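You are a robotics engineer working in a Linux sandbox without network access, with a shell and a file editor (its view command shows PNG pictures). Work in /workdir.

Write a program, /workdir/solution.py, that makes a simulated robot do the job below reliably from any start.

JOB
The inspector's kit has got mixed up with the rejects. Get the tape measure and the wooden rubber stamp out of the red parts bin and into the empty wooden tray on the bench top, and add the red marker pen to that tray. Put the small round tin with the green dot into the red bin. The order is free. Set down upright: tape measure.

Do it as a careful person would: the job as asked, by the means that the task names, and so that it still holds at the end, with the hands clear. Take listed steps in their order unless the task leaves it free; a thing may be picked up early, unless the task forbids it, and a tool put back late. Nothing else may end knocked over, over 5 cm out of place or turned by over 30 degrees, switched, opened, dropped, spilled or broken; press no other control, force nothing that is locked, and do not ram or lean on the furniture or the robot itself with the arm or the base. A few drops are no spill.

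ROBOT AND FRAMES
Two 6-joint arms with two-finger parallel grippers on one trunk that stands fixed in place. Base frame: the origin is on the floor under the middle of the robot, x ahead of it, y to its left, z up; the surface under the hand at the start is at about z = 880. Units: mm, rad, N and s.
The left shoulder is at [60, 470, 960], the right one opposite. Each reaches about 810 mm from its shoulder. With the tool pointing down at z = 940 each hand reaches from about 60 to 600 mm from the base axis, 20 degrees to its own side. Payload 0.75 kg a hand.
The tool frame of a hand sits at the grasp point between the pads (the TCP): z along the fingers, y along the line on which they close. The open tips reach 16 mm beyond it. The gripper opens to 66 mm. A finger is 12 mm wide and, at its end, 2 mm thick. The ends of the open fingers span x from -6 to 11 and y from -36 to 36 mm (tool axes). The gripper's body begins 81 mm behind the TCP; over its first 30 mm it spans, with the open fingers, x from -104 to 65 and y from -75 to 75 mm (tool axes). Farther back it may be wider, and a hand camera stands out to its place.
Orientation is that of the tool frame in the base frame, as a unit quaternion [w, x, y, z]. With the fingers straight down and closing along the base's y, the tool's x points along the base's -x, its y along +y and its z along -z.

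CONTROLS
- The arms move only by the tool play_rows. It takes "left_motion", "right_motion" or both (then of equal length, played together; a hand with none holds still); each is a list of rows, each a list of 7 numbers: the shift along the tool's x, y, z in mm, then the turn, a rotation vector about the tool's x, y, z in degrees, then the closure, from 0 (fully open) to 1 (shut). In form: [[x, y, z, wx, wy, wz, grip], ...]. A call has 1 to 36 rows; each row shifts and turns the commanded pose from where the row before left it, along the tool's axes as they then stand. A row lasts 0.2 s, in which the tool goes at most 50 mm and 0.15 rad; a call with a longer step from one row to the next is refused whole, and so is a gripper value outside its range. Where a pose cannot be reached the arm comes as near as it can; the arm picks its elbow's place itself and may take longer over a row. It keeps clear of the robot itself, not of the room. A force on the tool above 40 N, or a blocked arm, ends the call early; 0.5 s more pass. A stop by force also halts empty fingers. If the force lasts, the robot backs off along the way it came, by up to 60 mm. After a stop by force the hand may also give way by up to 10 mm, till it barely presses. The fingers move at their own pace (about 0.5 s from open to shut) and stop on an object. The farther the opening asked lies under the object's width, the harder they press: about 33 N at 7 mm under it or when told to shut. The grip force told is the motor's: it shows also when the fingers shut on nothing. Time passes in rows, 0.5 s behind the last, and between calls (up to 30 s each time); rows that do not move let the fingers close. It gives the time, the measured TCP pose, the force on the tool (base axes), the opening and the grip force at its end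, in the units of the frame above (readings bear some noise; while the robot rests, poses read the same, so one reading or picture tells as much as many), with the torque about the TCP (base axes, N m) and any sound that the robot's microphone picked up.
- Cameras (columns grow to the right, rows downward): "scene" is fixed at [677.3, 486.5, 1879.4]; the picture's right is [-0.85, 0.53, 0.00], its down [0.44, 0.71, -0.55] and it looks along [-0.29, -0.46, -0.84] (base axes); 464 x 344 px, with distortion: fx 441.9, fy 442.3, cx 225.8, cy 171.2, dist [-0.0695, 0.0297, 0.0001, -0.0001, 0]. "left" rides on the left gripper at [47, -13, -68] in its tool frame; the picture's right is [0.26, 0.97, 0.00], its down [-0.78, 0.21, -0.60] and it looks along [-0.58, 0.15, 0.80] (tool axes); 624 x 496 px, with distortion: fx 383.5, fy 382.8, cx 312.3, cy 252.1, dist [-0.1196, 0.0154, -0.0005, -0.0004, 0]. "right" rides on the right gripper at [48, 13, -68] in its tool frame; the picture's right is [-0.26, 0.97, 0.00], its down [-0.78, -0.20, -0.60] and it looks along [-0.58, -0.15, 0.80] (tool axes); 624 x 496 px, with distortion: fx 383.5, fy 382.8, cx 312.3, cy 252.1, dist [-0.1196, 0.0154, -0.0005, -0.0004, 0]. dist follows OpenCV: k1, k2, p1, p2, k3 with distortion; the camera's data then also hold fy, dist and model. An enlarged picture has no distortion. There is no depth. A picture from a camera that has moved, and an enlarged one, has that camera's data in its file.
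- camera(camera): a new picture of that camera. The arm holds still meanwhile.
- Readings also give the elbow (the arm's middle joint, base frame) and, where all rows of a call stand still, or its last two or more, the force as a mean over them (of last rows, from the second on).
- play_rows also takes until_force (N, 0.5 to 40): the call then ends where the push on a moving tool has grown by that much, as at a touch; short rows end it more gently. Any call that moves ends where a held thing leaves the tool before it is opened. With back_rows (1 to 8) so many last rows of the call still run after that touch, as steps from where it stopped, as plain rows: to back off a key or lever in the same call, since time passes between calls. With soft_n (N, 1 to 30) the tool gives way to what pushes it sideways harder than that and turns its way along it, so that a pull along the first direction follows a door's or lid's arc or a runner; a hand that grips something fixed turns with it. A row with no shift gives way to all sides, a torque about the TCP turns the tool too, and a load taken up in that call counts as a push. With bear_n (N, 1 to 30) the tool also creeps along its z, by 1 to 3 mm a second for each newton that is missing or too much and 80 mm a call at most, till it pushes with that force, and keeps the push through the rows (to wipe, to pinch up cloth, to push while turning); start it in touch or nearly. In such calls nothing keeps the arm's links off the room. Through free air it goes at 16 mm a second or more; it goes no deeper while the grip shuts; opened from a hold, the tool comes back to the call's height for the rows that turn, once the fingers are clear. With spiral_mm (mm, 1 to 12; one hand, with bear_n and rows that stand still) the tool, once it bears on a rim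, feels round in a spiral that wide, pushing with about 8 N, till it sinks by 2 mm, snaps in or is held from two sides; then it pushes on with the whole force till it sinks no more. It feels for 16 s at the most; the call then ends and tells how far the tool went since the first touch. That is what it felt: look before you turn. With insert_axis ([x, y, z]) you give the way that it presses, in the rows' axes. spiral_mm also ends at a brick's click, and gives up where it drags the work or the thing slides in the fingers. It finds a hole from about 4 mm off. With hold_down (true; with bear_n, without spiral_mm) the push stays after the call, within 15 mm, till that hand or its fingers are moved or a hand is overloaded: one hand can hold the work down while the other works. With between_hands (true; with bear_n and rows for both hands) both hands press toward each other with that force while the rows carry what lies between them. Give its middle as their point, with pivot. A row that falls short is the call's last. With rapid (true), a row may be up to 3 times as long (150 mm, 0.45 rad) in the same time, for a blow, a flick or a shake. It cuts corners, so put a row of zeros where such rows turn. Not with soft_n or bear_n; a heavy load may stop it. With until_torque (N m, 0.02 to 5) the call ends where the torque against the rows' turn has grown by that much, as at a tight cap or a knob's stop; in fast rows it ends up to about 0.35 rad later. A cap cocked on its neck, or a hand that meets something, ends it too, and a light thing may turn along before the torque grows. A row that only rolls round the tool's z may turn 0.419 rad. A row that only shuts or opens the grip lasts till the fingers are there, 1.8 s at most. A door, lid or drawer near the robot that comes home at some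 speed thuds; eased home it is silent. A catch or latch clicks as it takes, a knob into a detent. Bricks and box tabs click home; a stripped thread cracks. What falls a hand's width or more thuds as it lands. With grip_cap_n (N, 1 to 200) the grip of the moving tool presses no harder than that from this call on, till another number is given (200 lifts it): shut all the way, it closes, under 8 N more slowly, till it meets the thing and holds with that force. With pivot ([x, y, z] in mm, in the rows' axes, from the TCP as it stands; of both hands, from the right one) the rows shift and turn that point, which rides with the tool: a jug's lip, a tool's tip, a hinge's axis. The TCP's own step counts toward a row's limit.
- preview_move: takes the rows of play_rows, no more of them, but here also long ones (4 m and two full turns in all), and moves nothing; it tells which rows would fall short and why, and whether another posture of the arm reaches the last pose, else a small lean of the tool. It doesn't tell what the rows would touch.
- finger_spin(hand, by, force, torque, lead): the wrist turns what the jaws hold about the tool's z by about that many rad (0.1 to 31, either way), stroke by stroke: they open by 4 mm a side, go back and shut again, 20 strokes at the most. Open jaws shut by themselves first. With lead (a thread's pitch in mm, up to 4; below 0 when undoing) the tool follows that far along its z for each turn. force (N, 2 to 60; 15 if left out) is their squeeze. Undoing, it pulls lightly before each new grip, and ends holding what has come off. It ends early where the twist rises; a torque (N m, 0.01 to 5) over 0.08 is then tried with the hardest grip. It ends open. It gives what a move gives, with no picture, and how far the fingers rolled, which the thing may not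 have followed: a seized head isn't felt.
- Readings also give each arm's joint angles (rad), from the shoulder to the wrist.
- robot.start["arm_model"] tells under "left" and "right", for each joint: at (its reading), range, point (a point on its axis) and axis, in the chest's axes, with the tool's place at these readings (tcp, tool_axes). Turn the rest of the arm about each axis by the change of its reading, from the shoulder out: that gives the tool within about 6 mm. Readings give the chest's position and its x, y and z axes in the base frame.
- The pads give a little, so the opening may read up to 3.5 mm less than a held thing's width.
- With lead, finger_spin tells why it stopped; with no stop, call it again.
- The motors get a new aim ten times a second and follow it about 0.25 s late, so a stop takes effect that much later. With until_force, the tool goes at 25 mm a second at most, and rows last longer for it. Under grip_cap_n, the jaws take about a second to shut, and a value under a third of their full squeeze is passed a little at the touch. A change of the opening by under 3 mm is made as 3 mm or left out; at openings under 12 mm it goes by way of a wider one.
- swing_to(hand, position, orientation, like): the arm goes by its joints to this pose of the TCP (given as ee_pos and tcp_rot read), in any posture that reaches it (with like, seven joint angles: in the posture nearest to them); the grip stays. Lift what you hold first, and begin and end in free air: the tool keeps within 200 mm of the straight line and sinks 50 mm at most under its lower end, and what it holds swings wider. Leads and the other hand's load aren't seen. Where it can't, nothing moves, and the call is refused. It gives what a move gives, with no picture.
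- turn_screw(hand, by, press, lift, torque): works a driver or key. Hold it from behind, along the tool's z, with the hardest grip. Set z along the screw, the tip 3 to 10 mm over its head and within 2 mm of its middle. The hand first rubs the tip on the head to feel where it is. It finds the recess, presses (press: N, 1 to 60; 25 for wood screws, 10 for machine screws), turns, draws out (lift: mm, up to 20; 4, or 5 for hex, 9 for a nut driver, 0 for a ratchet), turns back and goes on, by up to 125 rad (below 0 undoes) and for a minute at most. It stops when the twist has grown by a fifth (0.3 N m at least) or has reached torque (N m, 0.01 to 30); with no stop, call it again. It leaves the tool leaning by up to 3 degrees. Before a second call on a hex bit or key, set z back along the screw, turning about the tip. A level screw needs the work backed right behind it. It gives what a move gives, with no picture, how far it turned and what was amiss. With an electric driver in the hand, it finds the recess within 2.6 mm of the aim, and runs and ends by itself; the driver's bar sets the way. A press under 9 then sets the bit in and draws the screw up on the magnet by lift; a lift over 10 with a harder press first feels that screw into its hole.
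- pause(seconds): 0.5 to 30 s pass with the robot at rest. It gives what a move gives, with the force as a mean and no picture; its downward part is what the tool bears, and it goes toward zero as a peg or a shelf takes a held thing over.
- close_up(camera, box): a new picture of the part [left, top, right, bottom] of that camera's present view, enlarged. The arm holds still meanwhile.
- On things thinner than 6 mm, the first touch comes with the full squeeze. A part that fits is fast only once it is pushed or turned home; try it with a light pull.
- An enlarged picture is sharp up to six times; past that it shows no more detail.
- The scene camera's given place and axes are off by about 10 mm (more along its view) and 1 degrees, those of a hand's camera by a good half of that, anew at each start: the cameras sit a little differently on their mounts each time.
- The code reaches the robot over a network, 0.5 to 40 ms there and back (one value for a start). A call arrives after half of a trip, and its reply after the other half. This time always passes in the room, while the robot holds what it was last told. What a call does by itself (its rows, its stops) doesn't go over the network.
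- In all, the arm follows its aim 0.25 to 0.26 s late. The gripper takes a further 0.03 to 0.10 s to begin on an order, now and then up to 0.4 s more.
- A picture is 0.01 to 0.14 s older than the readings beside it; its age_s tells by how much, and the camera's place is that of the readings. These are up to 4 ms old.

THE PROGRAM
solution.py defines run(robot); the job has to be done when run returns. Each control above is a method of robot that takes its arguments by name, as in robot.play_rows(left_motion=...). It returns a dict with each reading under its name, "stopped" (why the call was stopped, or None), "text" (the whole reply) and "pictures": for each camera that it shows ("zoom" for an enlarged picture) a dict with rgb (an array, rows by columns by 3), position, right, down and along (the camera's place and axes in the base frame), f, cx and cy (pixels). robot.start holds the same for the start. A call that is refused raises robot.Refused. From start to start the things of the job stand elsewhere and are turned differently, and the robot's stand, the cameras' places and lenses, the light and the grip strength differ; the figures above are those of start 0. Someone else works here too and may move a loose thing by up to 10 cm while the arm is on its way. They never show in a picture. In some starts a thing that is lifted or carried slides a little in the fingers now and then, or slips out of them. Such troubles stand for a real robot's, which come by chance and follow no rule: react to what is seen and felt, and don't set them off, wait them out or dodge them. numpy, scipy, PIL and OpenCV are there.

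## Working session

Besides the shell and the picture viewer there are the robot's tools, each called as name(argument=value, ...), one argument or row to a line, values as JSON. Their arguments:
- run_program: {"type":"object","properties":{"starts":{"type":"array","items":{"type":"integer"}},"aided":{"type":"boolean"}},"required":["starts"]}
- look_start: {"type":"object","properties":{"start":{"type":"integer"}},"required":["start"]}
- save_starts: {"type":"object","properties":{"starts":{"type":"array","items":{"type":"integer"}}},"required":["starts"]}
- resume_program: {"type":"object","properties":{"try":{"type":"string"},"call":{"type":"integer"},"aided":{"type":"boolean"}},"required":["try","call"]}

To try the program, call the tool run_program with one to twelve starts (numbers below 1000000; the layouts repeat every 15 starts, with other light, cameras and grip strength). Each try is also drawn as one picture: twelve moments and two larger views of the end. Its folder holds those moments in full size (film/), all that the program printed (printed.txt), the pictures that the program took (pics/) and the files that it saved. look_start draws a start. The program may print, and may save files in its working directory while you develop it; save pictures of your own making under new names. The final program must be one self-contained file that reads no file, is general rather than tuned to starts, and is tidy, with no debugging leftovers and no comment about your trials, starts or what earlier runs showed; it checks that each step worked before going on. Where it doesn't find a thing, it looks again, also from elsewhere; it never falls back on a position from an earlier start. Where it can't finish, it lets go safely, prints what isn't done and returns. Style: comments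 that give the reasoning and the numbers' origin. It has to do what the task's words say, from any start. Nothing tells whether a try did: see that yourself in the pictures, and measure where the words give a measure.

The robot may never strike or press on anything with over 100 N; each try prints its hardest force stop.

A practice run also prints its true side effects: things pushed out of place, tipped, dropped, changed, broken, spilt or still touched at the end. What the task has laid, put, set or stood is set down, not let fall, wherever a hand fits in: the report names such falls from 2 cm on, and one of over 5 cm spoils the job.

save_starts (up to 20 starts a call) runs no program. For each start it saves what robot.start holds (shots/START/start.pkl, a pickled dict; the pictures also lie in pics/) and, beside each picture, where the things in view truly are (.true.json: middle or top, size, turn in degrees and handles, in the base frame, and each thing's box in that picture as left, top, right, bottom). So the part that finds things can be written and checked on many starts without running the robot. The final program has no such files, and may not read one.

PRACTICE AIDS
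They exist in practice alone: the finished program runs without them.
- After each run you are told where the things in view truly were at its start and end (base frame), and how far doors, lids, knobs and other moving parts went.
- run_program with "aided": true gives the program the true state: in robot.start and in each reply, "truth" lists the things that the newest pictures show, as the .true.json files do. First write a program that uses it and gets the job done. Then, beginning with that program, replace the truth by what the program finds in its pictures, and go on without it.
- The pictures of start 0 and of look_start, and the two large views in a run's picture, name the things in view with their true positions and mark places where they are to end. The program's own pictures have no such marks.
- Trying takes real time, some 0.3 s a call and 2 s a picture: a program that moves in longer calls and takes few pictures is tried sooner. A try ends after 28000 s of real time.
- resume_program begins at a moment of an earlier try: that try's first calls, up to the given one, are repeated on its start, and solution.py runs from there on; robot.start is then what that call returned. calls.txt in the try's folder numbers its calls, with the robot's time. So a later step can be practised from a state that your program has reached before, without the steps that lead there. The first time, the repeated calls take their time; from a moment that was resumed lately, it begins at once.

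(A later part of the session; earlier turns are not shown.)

```bash
cd /workdir; ls; ls runs | tail -20; wc -l src/* dev/*; cat src/10_head.py src/20_models.py
```

```text
__pycache__
dev
mk.sh
pics
runs
shots
solution.py
src
start0
viz
002_start9
003_start9
004_start9
005_start9
006_start1
006_start13
006_start7
007_start12
007_start2
007_start8
008_start7
009_start7
010_start0
010_start1
010_start10
010_start14
010_start2
010_start3
     134 src/10_head.py
     182 src/20_models.py
     196 src/30_view.py
     121 src/35_find.py
     223 src/40_world.py
     166 src/50_plan.py
      83 src/60_arm.py
     120 src/70_job.py
       0 dev/__pycache__
      23 dev/a1.py
      20 dev/a2.py
      18 dev/a3.py
      22 dev/a4.py
      18 dev/a5.py
      34 dev/a6.py
    1225 dev/cat.py
      36 dev/common.py
      61 dev/fit_bin.py
      47 dev/fit_finger.py
      46 dev/fit_kin.py
      35 dev/fit_kin2.py
      81 dev/lib.py
    4132 dev/obs.pkl
       7 dev/ov.py
     175 dev/poses.pkl
      13 dev/t1.py
      14 dev/t2.py
      30 dev/t3.py
      19 dev/t4.py
      22 dev/t5.py
      13 dev/t6.py
      14 dev/t7.py
      31 dev/t8.py
       6 dev/t9.py
      64 dev/trace.py
     116 dev/vis.py
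 1140421 dev/worlds.pkl
 1147968 total
"""Sort the inspector's kit: tape measure, stamp and marker into the tray, tin into the bin.

The arms read their own pose some degrees off and the cameras sit loosely, so the program
first calibrates itself: each hand camera against its own fingers, and each arm against the
outlines of the bin and the tray. Things are found by fitting their shapes to colour maps.
Every pick and set-down is planned with a model of the hand, checked by a picture and by the
finger gap, and planned anew from fresh pictures whenever the scene is not as expected.

Units are mm, rad and N; poses are 4 x 4 matrices in the base frame.
"""
from functools import reduce

import cv2
import numpy as np
from scipy.spatial import ConvexHull
from scipy.spatial.transform import Rotation

BENCH_Z = 880.0  # given with the job; what is left of it goes into each arm's calibration
HANDS = ("left", "right")


# ---------------------------------------------------------------------------------- geometry

def rot(vector):
    return Rotation.from_rotvec(vector).as_matrix()


def rotvec(matrix):
    return Rotation.from_matrix(matrix).as_rotvec()


def about(axis, angle):
    """Turn(s) about the x (0), y (1) or z (2) axis."""
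    i, j = (axis + 1) % 3, (axis + 2) % 3
    turn = np.zeros(np.shape(angle) + (3, 3))
    turn[..., axis, axis] = 1
    turn[..., i, i] = turn[..., j, j] = np.cos(angle)
    turn[..., j, i] = np.sin(angle)
    turn[..., i, j] = -np.sin(angle)
    return turn


def pose(turn=np.eye(3), place=(0, 0, 0)):
    """Pose(s) from turn(s) and place(s), which are broadcast against each other."""
    result = np.zeros(np.broadcast_shapes(np.shape(turn)[:-2], np.shape(place)[:-1]) + (4, 4))
    result[..., :3, :3], result[..., :3, 3], result[..., 3, 3] = turn, place, 1
    return result


def flat_pose(x, y, z, yaw):
    return pose(about(2, yaw), np.stack(np.broadcast_arrays(x, y, z), -1))


def raised(poses, height):
    return flat_pose(0, 0, height, 0) @ poses


def apply(poses, points):
    return points @ np.swapaxes(poses[..., :3, :3], -1, -2) + poses[..., None, :3, 3]


def inv(poses):
    return np.linalg.inv(poses)


def yaw_of(poses):
    return np.arctan2(poses[..., 1, 0], poses[..., 0, 0])


def distance(a, b):
    return np.linalg.norm(a[..., :3, 3] - b[..., :3, 3], axis=-1)


def angle_between(a, b):
    return np.linalg.norm(rotvec(a[:3, :3].T @ b[:3, :3]))


def combinations(*axes):
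    """Every combination of the axes' values, as one flat array for each axis."""
    return [a.ravel() for a in np.meshgrid(*axes, indexing="ij")]


def ramp(value, low, high):
    return np.clip((value - low) / (high - low), 0, 1)


class Solid:
    """A convex body, with the colour that it shows in pictures."""

    def __init__(self, corners, colour=None):
        self.hull = ConvexHull(np.asarray(corners, float))
        self.corners = self.hull.points[self.hull.vertices]
        self.planes = np.unique(self.hull.equations.round(4), axis=0)
        self.colour = colour

    def gap(self, points):
        """Distance of points from the body: below 0 inside, on the safe side near edges."""
        return (points @ self.planes[:, :3].T + self.planes[:, 3]).max(-1)

    def skin(self, count):
        """Points spread evenly over the surface (steps of the plastic number's powers)."""
        faces = self.hull.points[self.hull.simplices]
        a, b = faces[:, 1] - faces[:, 0], faces[:, 2] - faces[:, 0]
        area = np.cumsum(np.linalg.norm(np.cross(a, b), axis=1))
        k = np.arange(count) + 0.5
        i = np.searchsorted(area, k / count * area[-1])
        uv = k[:, None] * [0.7548777, 0.5698403] % 1
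        uv = np.where(uv.sum(1, keepdims=True) > 1, 1 - uv, uv)
        return faces[i, 0] + uv[:, :1] * a[i] + uv[:, 1:] * b[i]

    def shell(self, spacing):
        """Corners and surface points, about that far apart."""
        return np.vstack([self.corners, self.skin(int(self.hull.area / spacing ** 2))])


def box(xs, ys, zs):
    return np.stack(combinations(xs, ys, zs), 1)


def circle(radius, count=16):
    angle = np.arange(count) * 2 * np.pi / count
    return radius * np.c_[np.cos(angle), np.sin(angle)]


def lathe(*profile):
    """Corners of a body turned about z, from (radius, z) pairs."""
    return np.array([[x, y, z] for radius, z in profile for x, y in circle(radius)])


def slab(outline, ys):
    """Corners of an outline in the x-z plane, drawn out along y."""
    return np.array([[x, y, z] for x, z in outline for y in ys])


# ------------------------------------------------------------------------------------ shapes
# All sizes were measured in calibrated pictures. A thing's frame lies in the middle of its
# foot, with x along its length.

def bin_shape():
    """235 x 150 x 125, 3 mm walls that taper downward, the front (-x) cut down to 71."""
    def corner(sx, sy, z, degrees, inset=0.0):
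        half_x, half_y = 112.7 + 5.0 * z / 125, 72.2 + 3.1 * z / 125
        a = np.radians(degrees)
        return [sx * (half_x - 5 + (5 - inset) * np.cos(a)),
                sy * (half_y - 5 + (5 - inset) * np.sin(a)), z]

    both, arc = (-1, 1), (0, 45, 90)
    walls = [[corner(sx, sy, z, a) for sx in both for sy in both for z in (3, 4) for a in arc],
             [corner(1, sy, z, a) for sy in both for z in (3, 125) for a in arc],
             [corner(-1, sy, z, a) for sy in both for z in (3, 71) for a in arc],
             box((104, 114), (-68, 68), (107, 119))]  # the lip inside the back wall
    for sy in both:
        walls.append([corner(sx, sy, z, 90, inset)
                      for sx in both for z in (3, 125) for inset in (0, 3)])
        walls.append([corner(-1, sy, z, a) for z in (3, 125) for a in arc]
                     + [[corner(-1, sy, z, 0)[0], sy * 63, z] for z in (3, 125)])
    return [Solid(wall, "red") for wall in walls]


def tray_shape():
    """249 x 145 x 27; the floor reaches up to the tops of the thin ribs that cross it."""
    x, y = 124.6, 72.7
    walls = [box((-x, x), (-y, y), (0, FLOORS["tray"]))]
    for s in (-1, 1):
        walls += [box((s * 118, s * x), (-y, y), (0, 27.3)),
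                  box((-x, x), (s * 68, s * y), (0, 27.3))]
    return [Solid(wall, "wood") for wall in walls]


def rod(radius, start, end):
    return lathe((radius, start), (radius, end))[:, [2, 0, 1]] + [0, 0, 9]


FLOORS = {"bin": 4.0, "tray": 9.0}  # what things stand on, above the bench
INSIDE = {"bin": (110.0, 69.0), "tray": (118.0, 68.0)}  # half length and width at the floor
TAPE_SIDE = np.vstack([circle(33.5) + [-2, 33.5], [[-22, 0], [35, 0], [35, 30]]])
SHAPES = {
    "bin": bin_shape(),
    "tray": tray_shape(),
    "tape": [Solid(slab(TAPE_SIDE, (-16, 16)), "case"),
             Solid(slab(circle(24) + [-2, 33.5], (-17.5, -16)), "face"),
             Solid(slab(circle(24) + [-2, 33.5], (16, 17.5)), "face"),
             Solid(slab([(15, 64), (17, 66), (28, 56), (26, 54)], (-6, 6)), "face")],
    "stamp": [Solid(lathe((13.3, 52), (13.3, 69), (5, 78)), "knob"),
              Solid(lathe((6, 22), (6, 52)), "knob"),
              Solid(box((-31, 31), (-15, 15), (0, 22)), "block")],
    "pen": [Solid(rod(9, 20.5, 67.5), "cap"), Solid(rod(8.5, -61, 20.5), "barrel"),
            Solid(rod(8, -67.5, -61), "cap")],
    "tin": [Solid(lathe((7.7, 13.8), (7.7, 14)), "dot"),
            Solid(lathe((26, 0), (26, 14)), "metal")],
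}
MIDDLES = {name: (lambda corners: (corners.min(0) + corners.max(0)) / 2)(
    np.vstack([solid.corners for solid in shape])) for name, shape in SHAPES.items()}
# The equipment along the back of the bench, as keep-out boxes in the frame of the bin.
EQUIPMENT = [Solid(box((111, 450), (50, 600), (0, 190))),  # green can, scale
             Solid(box((205, 450), (-470, -270), (0, 340))),  # metal frame
             Solid(box((150, 450), (-900, 50), (0, 45)))]  # filled trays
BENCH_FRONT = -175.0  # in that frame too
LANDMARKS = ("bin", "tray")
LABELS = {"tape": "tape measure", "stamp": "rubber stamp", "pen": "marker pen", "tin": "tin"}

# The hand in the tool frame. The fingers were fitted to their outlines in the hand cameras,
# the rest was measured in close-ups of the scene camera.
FULL_GAP = 66.0
PAD = np.array([4.0, 0.0, 11.0])  # the middle between the pads, 5 mm behind the tips
HAND_BODY = np.vstack([Solid(corners).shell(9) for corners in (
    box((-20, 20), (-75, 75), (-105, -81)),  # rail
    box((-35, 35), (-45, 45), (-106, -102)),  # plate behind the rail
    box((41, 65), (-22, 22), (-91, -69)),  # hand camera, on either side of the middle
    slab([(-22, -87), (-34, -87), (-110, -122), (-68, -142), (-22, -135)], (-21, 21)),  # bracket
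    slab([(-101, -98), (-110, -122), (-72, -140), (-63, -116)], (-21, 21)),  # the block on it
    box((-35, 35), (-35, 35), (-230, -106)),  # motor and wrist
)])


def finger_corners(gap, root):
    """Both fingers, as wedges from the tips back to z = root: x from, x to, y from, y to."""
    tip = np.array([-0.8, 8.95, 0.15, 1.63])
    back = tip + (np.array([-17.2, 18.3, 4.6, 22.0]) - tip) * (16 - root) / 46
    return [np.vstack([box(e[:2], side * (gap / 2 + e[2:]), [z])
                       for e, z in ((tip, 16), (back, root))]) for side in (-1, 1)]


FINGER = np.vstack([Solid(corners).shell(7) for corners in (
    finger_corners(0, -30)[1],
    np.vstack([box((-17, 18), (4, 22), [-30]), box((-28, 28), (4, 24), [-58]),
               box((-22, 22), (4, 24), [-81])]),
)])


def hand_points(gap):
    finger = FINGER + [0, gap / 2, 0]
    return np.vstack([HAND_BODY, finger, finger * [1, -1, 1]])


# -------------------------------------------------------------------------------- kinematics
# Link lengths and ranges are those of robot.start["arm_model"]. The joints are: waist,
# shoulder, elbow, forearm roll, wrist pitch, wrist roll. The left arm's turns are mirrored.

MIRROR = {"left": -1.0, "right": 1.0}
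SHOULDER = {"left": np.array([60.0, 470.0, 960.0]), "right": np.array([60.0, -470.0, 960.0])}
UPPER_ARM, FOREARM, HAND_LENGTH = np.array([60.0, 0.0, 300.0]), 300.0, 199.7
# Stretched, the wrist is 606 from the shoulder; the rest is left for making up the arm's sag.
WRIST_REACH = 594.0
MAX_PITCH, MAX_ROLL = 2.12, 2.93  # the ranges, less room for joint offsets and friction


def forward(hand, q):
    s = MIRROR[hand]
    waist = about(2, s * q[0])
    forearm = waist @ about(1, q[1] + q[2])
    tool = forearm @ about(2, s * q[3]) @ about(1, q[4]) @ about(2, s * q[5])
    return pose(tool, SHOULDER[hand] + waist @ about(1, q[1]) @ UPPER_ARM
                + FOREARM * forearm[:, 2] + HAND_LENGTH * tool[:, 2])


def inverse(hand, tools):
    """Elbow-up joint angles for tool pose(s), and the wrist's distance from the shoulder."""
    s, upper = MIRROR[hand], np.linalg.norm(UPPER_ARM)
    bend = np.arctan2(UPPER_ARM[0], UPPER_ARM[2])
    wrist = tools[..., :3, 3] - HAND_LENGTH * tools[..., :3, 2] - SHOULDER[hand]
    reach = np.linalg.norm(wrist, axis=-1)
    d = np.clip(reach, 50, upper + FOREARM - 0.01)
    waist = np.arctan2(wrist[..., 1], wrist[..., 0])
    shoulder = (np.arccos(wrist[..., 2] / reach) - bend
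                - np.arccos((upper ** 2 + d ** 2 - FOREARM ** 2) / (2 * upper * d)))
    elbow = bend + np.arccos((d ** 2 - upper ** 2 - FOREARM ** 2) / (2 * upper * FOREARM))
    m = np.swapaxes(about(2, waist) @ about(1, shoulder + elbow), -1, -2) @ tools[..., :3, :3]
    return np.stack([s * waist, shoulder, elbow, s * np.arctan2(m[..., 1, 2], m[..., 0, 2]),
                     np.arccos(np.clip(m[..., 2, 2], -1, 1)),
                     s * np.arctan2(m[..., 2, 1], -m[..., 2, 0])], -1), reach


def reachable(hand, tools):
    q, reach = inverse(hand, tools)
    return (reach < WRIST_REACH) & (q[..., 4] < MAX_PITCH) & (np.abs(q[..., 5]) < MAX_ROLL)


def pointing_down(place, yaw, lean=0.0):
    """Tool pose(s) with the hand camera looking toward yaw and the fingers leaning that way."""
    return pose(about(2, yaw) @ about(1, np.pi - np.asarray(lean)), place)


def within_reach(hand, tool):
    """The pose, with the fingers leaned away from the shoulder as far as reaching it takes."""
    out = tool[:2, 3] - SHOULDER[hand][:2]
    step = rot(np.array([out[1], -out[0], 0]) / np.linalg.norm(out) * 0.01)
    tool = tool.copy()
    for _ in range(80):
        q, reach = inverse(hand, tool)
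        if reach < WRIST_REACH + 1 and q[4] < MAX_PITCH + 0.02:
            break
        tool[:3, :3] = step @ tool[:3, :3]
    return tool


def with_roll(hand, tool, roll):
    """The pose, turned about its own z so that the wrist's roll joint stands at roll."""
    return tool @ pose(about(2, MIRROR[hand] * (roll - inverse(hand, tool)[0][5])))


def path_between(hand, start, end, step=25.0):
    """Poses after start on a straight line to end. The roll goes by its joint, which cannot
    pass half a turn, and 0.12 rad a pose leaves room under a row's limit of 0.15."""
    rolls = inverse(hand, np.array([start, end]))[0][:, 5]
    axis = np.cross(start[:3, 2], end[:3, 2])
    swing = axis / (np.linalg.norm(axis) + 1e-9) * np.arccos(min(start[:3, 2] @ end[:3, 2], 1))
    count = int(max(distance(start, end) / step,
                    (abs(rolls[1] - rolls[0]) + np.linalg.norm(swing)) / 0.12)) + 1
    path = []
    for t in np.linspace(0, 1, count + 1)[1:]:
        tool = pose(rot(t * swing) @ start[:3, :3], (1 - t) * start[:3, 3] + t * end[:3, 3])
        path.append(with_roll(hand, within_reach(hand, tool), (1 - t) * rolls[0] + t * rolls[1]))
    return path

wc: dev/__pycache__: Is a directory
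```

```bash
cd /workdir; cat src/30_view.py src/35_find.py
```

```text
# ---------------------------------------------------------------------------------- pictures

class View:
    """One picture, undistorted and white-balanced, with its camera's pose and colour maps."""

    def __init__(self, picture, grey=None):
        self.told = pose(Rotation.from_matrix(np.stack(
            [picture["right"], picture["down"], picture["along"]], 1)).as_matrix(),
            picture["position"])
        self.camera = self.told
        self.f, self.centre = picture["f"], np.array([picture["cx"], picture["cy"]], float)
        rgb = picture["rgb"]
        height, width = rgb.shape[:2]
        self.valid = np.ones((height, width), bool)
        if picture.get("dist") is not None:
            border = int(0.07 * width)  # room for the corners that the lens has pulled in
            lens = np.array([[self.f, 0, self.centre[0]],
                             [0, picture["fy"], self.centre[1]], [0, 0, 1]])
            self.centre += border
            ideal = np.array([[self.f, 0, self.centre[0]], [0, self.f, self.centre[1]], [0, 0, 1]])
            x, y = cv2.initUndistortRectifyMap(
                lens, np.array(picture["dist"], float), None, ideal,
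                (width + 2 * border, height + 2 * border), cv2.CV_32FC1)
            rgb = cv2.remap(rgb, x, y, cv2.INTER_LINEAR, borderMode=cv2.BORDER_REPLICATE)
            self.valid = (x > 1) & (y > 1) & (x < width - 2) & (y < height - 2)
        self.free = self.valid  # pixels that the hand's own fingers do not cover
        rgb = cv2.GaussianBlur(rgb.astype(np.float32), (0, 0), 0.8)
        self.grey = self.bench_grey(rgb) if grey is None else grey
        self.rgb = (rgb * (140 / self.grey)).astype(np.float32)
        self.maps = self.colour_maps()

    def bench_grey(self, rgb):
        """The colour of the grey bench, which is the brighter half of what has little colour."""
        pixels = rgb[self.valid][::7]
        tint = np.linalg.norm(np.diff(np.log(pixels + 4), axis=1), axis=1)
        pixels = pixels[(tint < 0.25) & (pixels[:, 1] > 50)]
        return np.median(pixels[pixels[:, 1] >= np.percentile(pixels[:, 1], 40)], axis=0)

    def colour_maps(self):
        """How much each pixel is of each colour, 0 to 1. The hand's shadow takes up to two thirds
        of the light, so hues are ratios of channels and brightness is relative to the ground
        around. The limits lie between the values measured on the things and on their grounds."""
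        log = np.log(self.rgb + 3)
        rg, gb = log[..., 0] - log[..., 1], log[..., 1] - log[..., 2]
        value = self.rgb.max(2)
        lit = ramp(value, 12, 24)
        red = ramp(rg - 0.9 * np.maximum(gb, 0), 0.08, 0.35) * lit
        wood = ramp(gb, 0.12, 0.3) * ramp(rg, 0.04, 0.13) * ramp(gb - 0.6 * rg, -0.03, 0.1) * lit
        coarse = cv2.medianBlur(np.minimum(value[::6, ::6], 190).astype(np.uint8), 5)
        ground = cv2.morphologyEx(coarse, cv2.MORPH_CLOSE, np.ones((35, 35)))
        relative = value / cv2.resize(cv2.blur(ground, (7, 7)) + 1.0, value.shape[::-1])
        return {
            "red": red, "wood": wood,
            "blue": ramp(-gb, 0.15, 0.35) * ramp(-rg, -0.25, -0.05) * lit,
            "green": ramp(-rg, 0.08, 0.22) * ramp(gb, 0, 0.1) * lit,
            "plain": np.minimum(ramp(np.hypot(rg, gb), 0.45, 0.25), 1 - wood),
            "dim": ramp(relative, 0.7, 0.5),
            "dark": ramp(relative, 0.35, 0.23),
            "black": ramp(value, 85, 25),  # the fingers, which are never in the hand's shadow
        }

    def in_camera(self, points):
        return (points - self.camera[:3, 3]) @ self.camera[:3, :3]

    def project(self, points):
        local = self.in_camera(points)
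        return local[..., :2] / np.maximum(local[..., 2:], 1) * self.f + self.centre

    def at_height(self, pixel, z):
        ray = self.camera[:3, :3] @ np.r_[(pixel - self.centre) / self.f, 1]
        return self.camera[:3, 3] + ray * (z - self.camera[2, 3]) / min(ray[2], -1e-3)

    def sample(self, image, pixels):
        """The image's values at an array of places; 0 outside the picture."""
        if pixels.size == 0:
            return np.zeros(pixels.shape[:-1], np.float32)
        rows = pixels.reshape(len(pixels), -1, 2).astype(np.float32)
        values = cv2.remap(np.asarray(image, np.float32), rows, None, cv2.INTER_LINEAR)
        return values.reshape(pixels.shape[:-1])

    def silhouette(self, corners, near=12.0):
        """The corners that outline a convex body, after cutting it off just before the lens."""
        depth = self.in_camera(corners)[:, 2]
        front = depth > near
        if not front.any():
            return None
        i, j = np.nonzero(front[:, None] & ~front)
        share = ((depth[i] - near) / (depth[i] - depth[j]))[:, None]
        corners = np.vstack([corners[front], corners[i] + share * (corners[j] - corners[i])])
        order = cv2.convexHull(self.project(corners).astype(np.float32), returnPoints=False)
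        return corners[order[:, 0]]

    def mask(self, bodies, grow=0):
        mask = np.zeros(self.valid.shape, np.uint8)
        for rim in map(self.silhouette, bodies):
            if rim is not None:
                cv2.fillPoly(mask, [np.round(self.project(rim) * 8).astype(np.int32)], 1, shift=3)
        return cv2.dilate(mask, np.ones((2 * grow + 1,) * 2, np.uint8)) > 0

    def depth_of(self, solids, frame):
        """For each pixel, how far along the view the solids begin."""
        depth = np.full(self.valid.shape, 1e4, np.float32)
        eye = inv(frame) @ self.camera
        for solid in solids:
            v, u = np.nonzero(self.mask([apply(frame, solid.corners)]))
            height = solid.planes[:, :3] @ eye[:3, 3] + solid.planes[:, 3]
            facing = height > 0
            if len(u) and facing.any():
                rays = np.c_[(np.c_[u, v] - self.centre) / self.f, np.ones(len(u))]
                slope = rays @ (solid.planes[facing, :3] @ eye[:3, :3]).T
                entry = (height[facing] / np.maximum(-slope, 1e-6)).max(1)
                farthest = self.in_camera(apply(frame, solid.corners))[:, 2].max()
                depth[v, u] = np.minimum(depth[v, u], np.minimum(entry, farthest))
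        return depth

    def outline(self, bodies, spacing=7):
        """Points on the joint outline of convex bodies, and its outward normals in pixels."""
        points, normals = [np.zeros((0, 3))], [np.zeros((0, 2))]
        for rim in map(self.silhouette, bodies):
            if rim is None:
                continue
            pixels, depth = self.project(rim), self.in_camera(rim)[:, 2]
            sides = np.roll(pixels, -1, 0) - pixels
            lengths = np.linalg.norm(sides, axis=1)
            starts = np.r_[0, np.cumsum(lengths)]
            along = np.arange(spacing / 2, starts[-1], spacing)
            i = np.searchsorted(starts, along, "right") - 1
            j = (i + 1) % len(rim)
            t = (along - starts[i]) / lengths[i]
            t = t * depth[i] / (t * depth[i] + (1 - t) * depth[j])  # even in the picture
            points.append(rim[i] + t[:, None] * (rim[j] - rim[i]))
            normals.append(sides[i][:, ::-1] * [1, -1] / lengths[i, None])
        points, normals = np.vstack(points), np.vstack(normals)
        pixels = self.project(points)
        keep = ((self.sample(self.free, pixels) > 0.9)
                & (self.sample(self.mask(bodies), pixels + 2.5 * normals) < 0.1))
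        return points[keep], normals[keep]

    def match(self, bodies, inside, outside, level, reach):
        """Pairs points of the bodies' outline with the step from inside to outside that lies
        within reach pixels of each. The step's exact place is where level falls fastest."""
        points, normals = self.outline(bodies)
        pixels = self.project(points)
        shifts = np.arange(-reach, reach + 1)

        def along(image, offsets):
            return self.sample(image, pixels[:, None] + offsets[..., None] * normals[:, None])

        def fall(image):  # mean of the 4 pixels before each shift less that of the 4 behind
            line = along(image, np.arange(-reach - 4, reach + 5)[None])
            return sum(line[:, k:k + len(shifts)] * np.sign(4 - k) / 4 for k in range(9))

        strength = np.minimum(fall(inside), -fall(outside))
        best = np.argmax(strength * (1 - 0.4 * (shifts / reach) ** 2), axis=1)
        offset, fine = shifts[best].astype(float), np.arange(-3, 3.1, 0.5)
        for _ in range(2):
            drop = np.maximum(-np.diff(along(level, offset[:, None] + fine), axis=1), 0) ** 2
            offset += np.clip(drop @ (fine[1:] - 0.25) / (drop.sum(1) + 1e-6), -1.5, 1.5)
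        good = strength[np.arange(len(best)), best] > 0.4
        return points[good], normals[good], (pixels + offset[:, None] * normals)[good]


def robust_fit(misfit, x, prior, information, scale):
    """Gauss-Newton steps on misfits in pixels, with Cauchy weights and a Gaussian prior.
    Neighbouring outline points share their errors, so each counts as if 3 pixels unsure.
    Returns the estimate and its information matrix."""
    for _ in range(3):
        error = misfit(x)
        jacobian = np.stack([(misfit(x + 1e-4 * unit) - error) / 1e-4
                             for unit in np.eye(len(x))], 1)
        weighted = jacobian.T / (1 + (error / scale) ** 2) / max(3, scale) ** 2
        total = information + weighted @ jacobian
        x = x - np.linalg.solve(total, weighted @ error + information @ (x - prior))
    return x, total


def fit_mount(view, mount, gap):
    """The hand camera's true pose in the tool frame, from the outline of the black fingers.
    Returns it with the number of outline points that fit to a pixel."""
    x, black = np.zeros(6), view.maps["black"]
    information = np.diag(np.array([7, 4, 7, 0.007, 0.007, 0.007]) ** -2.0)

    def misfit(x):
        view.camera = pose(rot(x[3:]) @ mount[:3, :3], mount[:3, 3] + x[:3])
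        return ((view.project(points) - found) * normals).sum(1)

    view.camera = mount
    for reach in (70, 60, 50, 40, 25, 15, 8, 4):
        matched = view.match(finger_corners(gap, -30), black * view.valid,
                             (1 - black) * view.valid, -view.rgb[..., 1], reach)
        points, normals, found = (a[matched[0][:, 2] > -22] for a in matched)  # not the cut end
        x, _ = robust_fit(misfit, x, np.zeros(6), information, max(reach / 5, 0.7))
        support = int((np.abs(misfit(x)) < 1).sum())
    return view.camera, support


# ----------------------------------------------------------------------------- finding things

def bodies_of(name, frame):
    return [apply(frame, solid.corners) for solid in SHAPES[name]]


def middle_of(name, frame):
    return apply(frame, MIDDLES[name][None])[0]


def evidence_for(view, name, poses, anchor):
    """For each of the thing's colours, how far each pixel speaks for (up to 1) or against (down
    to -1) such a part being there. What the known ground shows anyway says nothing for it."""
    m = view.maps
    others = {other: view.mask(bodies_of(other, frame), 2)
              for other, frame in poses.items() if other != name}
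    nowhere = np.zeros_like(view.valid)
    in_bin, in_tray = others.pop("bin", nowhere), others.pop("tray", nowhere)
    taken = np.any([nowhere, *others.values()], axis=0)
    colours = dict.fromkeys(solid.colour for solid in SHAPES[name])
    if name in LANDMARKS:
        return {colour: (2 * m[colour] - 1) * ~(taken | in_bin) for colour in colours}
    contained = in_bin | in_tray
    bench = view.mask([apply(anchor, box((BENCH_FRONT, 150), (-800, 500), [0]))])
    taken |= ~(contained | bench & ~view.mask([apply(anchor, EQUIPMENT[0].corners)]))
    plain, dark, blue = m["plain"], m["dark"], m["blue"]
    foreign = np.where(contained, 2 * plain - 1, plain - 1)  # grey says nothing on the bench
    case = 2 * np.max([dark * (1 - m["wood"] / 2), blue, plain * np.maximum(m["dim"], contained)],
                      axis=0) - 1
    evidence = {
        "case": case - blue / 2,
        "face": case / 2 + blue,
        "knob": 2 * np.maximum(dark, 0.7 * plain * contained) - 1 - 2 * blue,
        "block": np.minimum(2 * np.maximum(m["wood"], plain * in_bin) - 1, ~in_tray | in_bin),
        "cap": np.minimum(2 * m["red"] - 1, ~in_bin),
        "barrel": foreign + (1 - m["dim"]) * plain / 4 - dark,
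        "dot": 2 * m["green"] - 1,
        "metal": foreign - m["green"],
    }
    return {colour: np.clip(evidence[colour], -1, ~taken) for colour in colours}


class Matcher:
    """Scores poses of a thing by painting its parts over the evidence in a window that reaches
    span mm beyond the given poses. The window has 200 cells along its longer side at the most."""

    def __init__(self, view, name, evidence, frames, span, hidden):
        self.view = view
        self.corners = np.vstack([solid.corners for solid in SHAPES[name]])
        self.splits = np.cumsum([len(solid.corners) for solid in SHAPES[name]])[:-1]
        self.labels = [2 + list(evidence).index(solid.colour) for solid in SHAPES[name]]
        pixels = view.project(apply(np.array(frames), self.corners)).reshape(-1, 2)
        margin = span * view.f / max(view.in_camera(middle_of(name, frames[0]))[2], 60) + 10
        size = np.array(view.valid.shape[::-1])
        self.origin = np.clip(pixels.min(0) - margin, -size / 2, size)
        extent = np.clip(pixels.max(0) + margin, self.origin + 20, 1.5 * size) - self.origin
        self.scale = min(200 / extent.max(), 1.5)
        # Layer 0 is unpainted, layer 1 a halo round the thing, where its main colour must end.
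        main = next(iter(evidence.values()))
        layers = [0 * main, -np.maximum(main, 0), *evidence.values(), np.ones(main.shape)]
        *layers, self.seen = [
            cv2.warpAffine((layer * (view.free & ~hidden)).astype(np.float32),
                           np.c_[np.eye(2), -self.origin] * self.scale,
                           tuple((extent * self.scale).astype(int))) for layer in layers]
        self.layers = np.array(layers).reshape(len(layers), -1)
        self.cells = np.arange(self.seen.size)

    def paint(self, frame):
        """The layer that each cell shows."""
        points = apply(frame, self.corners)
        depths = np.split(self.view.in_camera(points)[:, 2], self.splits)
        rims = []
        for part, depth in zip(np.split(points, self.splits), depths):
            part = part if depth.min() > 12 else self.view.silhouette(part)
            pixels = -np.ones((1, 2)) * 999 if part is None else self.view.project(part)
            rims.append(cv2.convexHull(((pixels - self.origin) * self.scale * 8).astype(np.int32)))
        label = np.zeros(self.seen.shape, np.uint8)
        cv2.polylines(label, rims, True, 1, thickness=9, shift=3)
        for k in np.argsort([-depth.mean() for depth in depths]):
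            cv2.fillConvexPoly(label, rims[k], self.labels[k], shift=3)
        return label.ravel()

    def score(self, frame):
        """The evidence for a pose, summed over the picture's pixels."""
        return self.layers[self.paint(frame), self.cells].sum() / self.scale ** 2

    def climb(self, frame, moves, step):
        """The best pose that is reached by the moves, each a function of pose and step."""
        best = self.score(frame)
        for _ in range(8):
            before = best
            for move in moves:
                for tried in (move(frame, step), move(frame, -step)):
                    score = self.score(tried)
                    if score > best:
                        frame, best = tried, score
                        break
            if best == before:
                break
        return best, frame

    def search(self, frames, moves, step, finest=0.5):
        """Climbs from several poses in ever finer steps, dropping the worse half each time."""
        while True:
            climbed = sorted((self.climb(frame, moves, step) for frame in frames),
                             key=lambda result: -result[0])
            frames, step = [frame for _, frame in climbed[:(len(climbed) + 1) // 2]], step / 2
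            if step < finest:
                return climbed[0]

    def judge(self, frame):
        """Whether the evidence bears a pose out, and what share of the main colour is in sight."""
        label = self.paint(frame)
        sums, seen, cells = (np.bincount(label, weights, len(self.layers)) for weights in (
            self.layers[label, self.cells], self.seen.ravel(), None))
        halo, main = sums[1:3] / (seen[1:3] + 1)
        rest = sums[3:].sum() / (seen[3:].sum() + 1)
        self.means = np.array([halo, main, rest])
        return main > 0.45 and rest > -0.25 and halo > -0.35, seen[2] / (cells[2] + 1)
```

```bash
cd /workdir; cat src/40_world.py
```

```text
# ------------------------------------------------------------------------------- world model

# An arm's errors: six joint offsets, the base's shift, the tool's shift and turn. Their spreads
# were measured against the bin and tray; the drift lets the fit follow what this model omits.
ARM_SPREAD = np.repeat([0.012, 0.04, 3.0, 0.7, 0.005], 3)
DRIFT = np.r_[np.tile(np.repeat([0, 0, 0, 0.15, 0.0005], 3), 2), np.tile([0.3, 0.3, 0.002], 2)]
SLOTS = {"left": slice(0, 15), "right": slice(15, 30), "bin": slice(30, 33), "tray": slice(33, 36)}


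def told_pose(readings, hand):
    w, x, y, z = readings[hand + "_tcp_rot"]
    return pose(Rotation.from_quat([x, y, z, w]).as_matrix(), readings[hand + "_ee_pos"])


class World:
    """A Kalman filter over the arms' errors and the landmarks, and the things' last poses."""

    def __init__(self, start):
        self.state = np.zeros(36)
        self.covariance = np.diag(np.r_[ARM_SPREAD, ARM_SPREAD, np.ones(6)] ** 2)
        self.poses = {}
        self.anchor = None  # where the bin stood at first, which places the equipment
        self.told_mounts = {hand: inv(told_pose(start, hand)) @ View(start["pictures"][hand]).told
                            for hand in HANDS}
        self.mounts, self.greys = {}, {}

    def true_tool(self, hand, told, state=None):
        error = (self.state if state is None else state)[SLOTS[hand]]
        return (pose(place=error[6:9]) @ forward(hand, inverse(hand, told)[0] + error[:6])
                @ pose(rot(error[12:]), error[9:12]))

    def told_tool(self, hand, true):
        error = self.state[SLOTS[hand]]
        bare = pose(place=-error[6:9]) @ true @ inv(pose(rot(error[12:]), error[9:12]))
        return forward(hand, inverse(hand, bare)[0] - error[:6])

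    def camera(self, view, state=None):
        told = view.told @ inv(self.told_mounts[view.hand])
        return self.true_tool(view.hand, told, state) @ self.mounts[view.hand]

    def landmark(self, name, state):
        x, y, yaw = state[SLOTS[name]]
        return flat_pose(x, y, BENCH_Z, yaw)

    def container_of(self, point):
        for name in LANDMARKS:
            if name in self.poses:
                local = apply(inv(self.poses[name]), point[None])[0]
                if (np.abs(local[:2]) < INSIDE[name]).all():
                    return name
        return None

    def resting(self, name, frame):
        """The pose, moved up or down on to what lies under it."""
        floor = 0 if name in LANDMARKS else FLOORS.get(self.container_of(middle_of(name, frame)), 0)
        lowest = np.vstack(bodies_of(name, frame))[:, 2].min()
        return frame if name in LANDMARKS else raised(frame, BENCH_Z + floor - lowest)

    def observe(self, hand, picture, gap, load=None):
        """Turns a hand camera's picture into a calibrated view, and learns from it."""
        view = View(picture, self.greys.get(hand))
        view.hand = hand
        if hand not in self.mounts:
            mount, support = fit_mount(view, self.told_mounts[hand], gap)
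            self.mounts[hand], self.greys[hand] = mount, view.grey
            self.support = support
        view.camera = self.mounts[hand]
        view.free = view.valid & ~view.mask(finger_corners(gap, -55), 4)
        view.camera = self.camera(view)
        self.covariance += np.diag(DRIFT ** 2)
        for name in LANDMARKS:
            self.check_landmark(view, name)
        self.calibrate(view)
        if "bin" in self.poses and (self.anchor is None
                                    or distance(self.anchor, self.poses["bin"]) < 15):
            self.anchor = self.poses["bin"]
        return view

    def spread(self, view):
        """How unsure it is, in pixels, where the landmarks show in the view."""
        def pixels(state):
            view.camera = self.camera(view, state)
            return np.concatenate([view.project(self.landmark(name, state)[:3, 3] + [0, 0, 30])
                                   for name in names])

        names = [name for name in LANDMARKS if name in self.poses
                 and (view.mask(bodies_of(name, self.poses[name])) & view.free).sum() > 2000]
        if not names:
            return 0.0
        moved = np.array([pixels(self.state + column)
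                          for column in np.linalg.cholesky(self.covariance).T * 0.01])
        return 100 * np.linalg.norm(moved - pixels(self.state), axis=0).max()

    def check_landmark(self, view, name):
        """Looks for a landmark that is not known yet, or follows one that has been moved."""
        known = self.poses.get(name)
        if known is None:
            frame = self.find(view, name)
        elif self.spread(view) < 6:
            matcher = self.matcher(view, name, [known], 110)
            score, frame = matcher.search([known], self.slides(name), 24)
            area = (view.mask(bodies_of(name, frame)) & view.free).sum()
            gain = score - matcher.score(known)
            self.gain = (gain, area)
            if gain < 1500 + 0.05 * area or not matcher.judge(frame)[0]:
                frame = None
        else:
            frame = None
        if frame is not None:
            slot = SLOTS[name]
            self.state[slot] = [*frame[:2, 3], yaw_of(frame)]
            self.covariance[slot], self.covariance[:, slot] = 0, 0
            self.covariance[slot, slot] = np.diag([15, 15, 0.1]) ** 2
            self.poses[name] = frame

    def calibrate(self, view):
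        """Fits the state to the outlines of the bin and tray, from coarse to fine."""
        def misfit(state):
            view.camera = self.camera(view, state)
            return np.concatenate([
                ((view.project(apply(self.landmark(name, state), points)) - found) * normals).sum(1)
                for name, (points, normals, found) in matches.items()])

        names = [name for name in LANDMARKS if name in self.poses]
        red, wood, rgb = view.maps["red"], view.maps["wood"], view.rgb
        clear = view.free & ~view.mask([body for name, frame in self.poses.items()
                                        if name in LABELS for body in bodies_of(name, frame)], 3)
        steps = {"bin": (red * clear, (1 - red) * clear, rgb[..., 0] - rgb[..., 1]),
                 "tray": (wood * clear, (1 - wood) * (1 - red) * ramp(rgb.max(2), 35, 55) * clear,
                          rgb[..., 0] - rgb[..., 2])}
        prior, information = self.state, np.linalg.inv(self.covariance)
        widest = 4 + 3 * self.spread(view)
        for reach in [r for r in (60, 45, 30, 20, 13, 8, 5, 4) if r < 1.6 * widest and names]:
            view.camera, matches = self.camera(view), {}
            for name in names:
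                points, normals, found = view.match(bodies_of(name, self.poses[name]),
                                                    *steps[name], reach)
                matches[name] = apply(inv(self.poses[name]), points), normals, found
            self.state, total = robust_fit(misfit, self.state, prior, information,
                                           max(reach / 5, 1.0))
            self.covariance = np.linalg.inv(total)
            self.poses.update({name: self.landmark(name, self.state) for name in names})
            self.fit = misfit(self.state)
        view.camera = self.camera(view)

    def matcher(self, view, name, frames, span, evidence=None):
        """A matcher that leaves out the pixels where something known stands in front."""
        hidden, depth = np.zeros_like(view.valid), view.in_camera(middle_of(name, frames[0]))[2]
        for other, frame in self.poses.items():
            if other != name and name not in LANDMARKS:
                walls = SHAPES[other][other in LANDMARKS:]  # a floor hides nothing
                hidden |= view.depth_of(walls, frame) < depth
        evidence = evidence or evidence_for(view, name, self.poses, self.anchor)
        return Matcher(view, name, evidence, frames, span, hidden)

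    def slides(self, name, turning=True):
        """The ways in which a resting thing can move: along x, along y, round its main part."""
        def shift(direction):
            return lambda frame, step: self.resting(name, pose(place=step * direction) @ frame)

        def turn(frame, step):
            pivot = pose(place=apply(frame, SHAPES[name][0].corners).mean(0))
            return self.resting(name, pivot @ flat_pose(0, 0, 0, step / 70) @ inv(pivot) @ frame)

        return [shift(np.array([1, 0, 0])), shift(np.array([0, 1, 0])), turn][:3 if turning else 2]

    def sight(self, view, name):
        """Updates a thing's pose from a view, and tells whether the view shows the thing.
        A thing whose place is in plain sight and empty is searched for, and else forgotten."""
        if name in LANDMARKS or self.anchor is None:
            return name in self.poses
        if name in self.poses:
            known = self.poses[name]
            matcher = self.matcher(view, name, [known], 25)
            # The tin is round, and the stamp's block does not show against the tray's wood.
            blind = name == "tin" or name == "stamp" and self.container_of(known[:3, 3]) == "tray"
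            _, frame = matcher.search([known], self.slides(name, not blind), 8)
            good, share = matcher.judge(frame)
            self.notes.append((name, 'track', frame[:2, 3].round(), good, round(share, 2), matcher.means.round(2)))
            if good and share > 0.25:
                self.poses[name] = frame
                return True
            if matcher.judge(known)[1] < 0.6:
                return False
            del self.poses[name]
        frame = self.find(view, name)
        if frame is not None:
            self.poses[name] = frame
        return frame is not None

    def find(self, view, name):
        """The thing's pose, if it shows anywhere on the bench in this view."""
        evidence = evidence_for(view, name, self.poses, self.anchor)
        blobs = cv2.morphologyEx(((evidence[SHAPES[name][0].colour] > 0.3) & view.free).astype(np.uint8),
                                 cv2.MORPH_OPEN, np.ones((9, 9) if name in LANDMARKS else (3, 3)))
        _, _, stats, centres = cv2.connectedComponentsWithStats(blobs)
        main = SHAPES[name][0].corners.mean(0)
        results = []
        for k in 1 + np.argsort(-stats[1:, cv2.CC_STAT_AREA])[:5]:
            point = view.at_height(centres[k], BENCH_Z + (60 if name == "bin" else main[2]))
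            if stats[k, cv2.CC_STAT_AREA] < (3000 if name in LANDMARKS else 30) \
                    or not (150 < point[0] < 620 and abs(point[1]) < 620):
                continue
            yaws = np.arange(0, 2 * np.pi, np.pi / 6)[:{"tin": 1, "tray": 6, "stamp": 6}.get(name)]
            frames = [self.resting(name, flat_pose(*point[:2], BENCH_Z, yaw)
                                   @ pose(place=-main * [1, 1, 0])) for yaw in yaws]
            step = 32 if name in LANDMARKS else 8
            matcher = self.matcher(view, name, frames, 3 * step, evidence)
            score, frame = matcher.search(frames, self.slides(name), step, 2)
            if score > 0:
                matcher = self.matcher(view, name, [frame], step, evidence)
                score, frame = matcher.search([frame], self.slides(name), 4)
            good, share = matcher.judge(frame)
            self.notes.append((name, frame[:2, 3].round(), round(score), good, round(share, 2), matcher.means.round(2)))
            if name == "tape":  # shadows are dark too, but have no blue
                good &= view.maps["blue"][view.mask(bodies_of(name, frame))].sum() > 0.02 * score
            if good and share > 0.45:
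                results.append((score, frame))
        return max(results, key=lambda result: result[0])[1] if results else None

    notes = []
```

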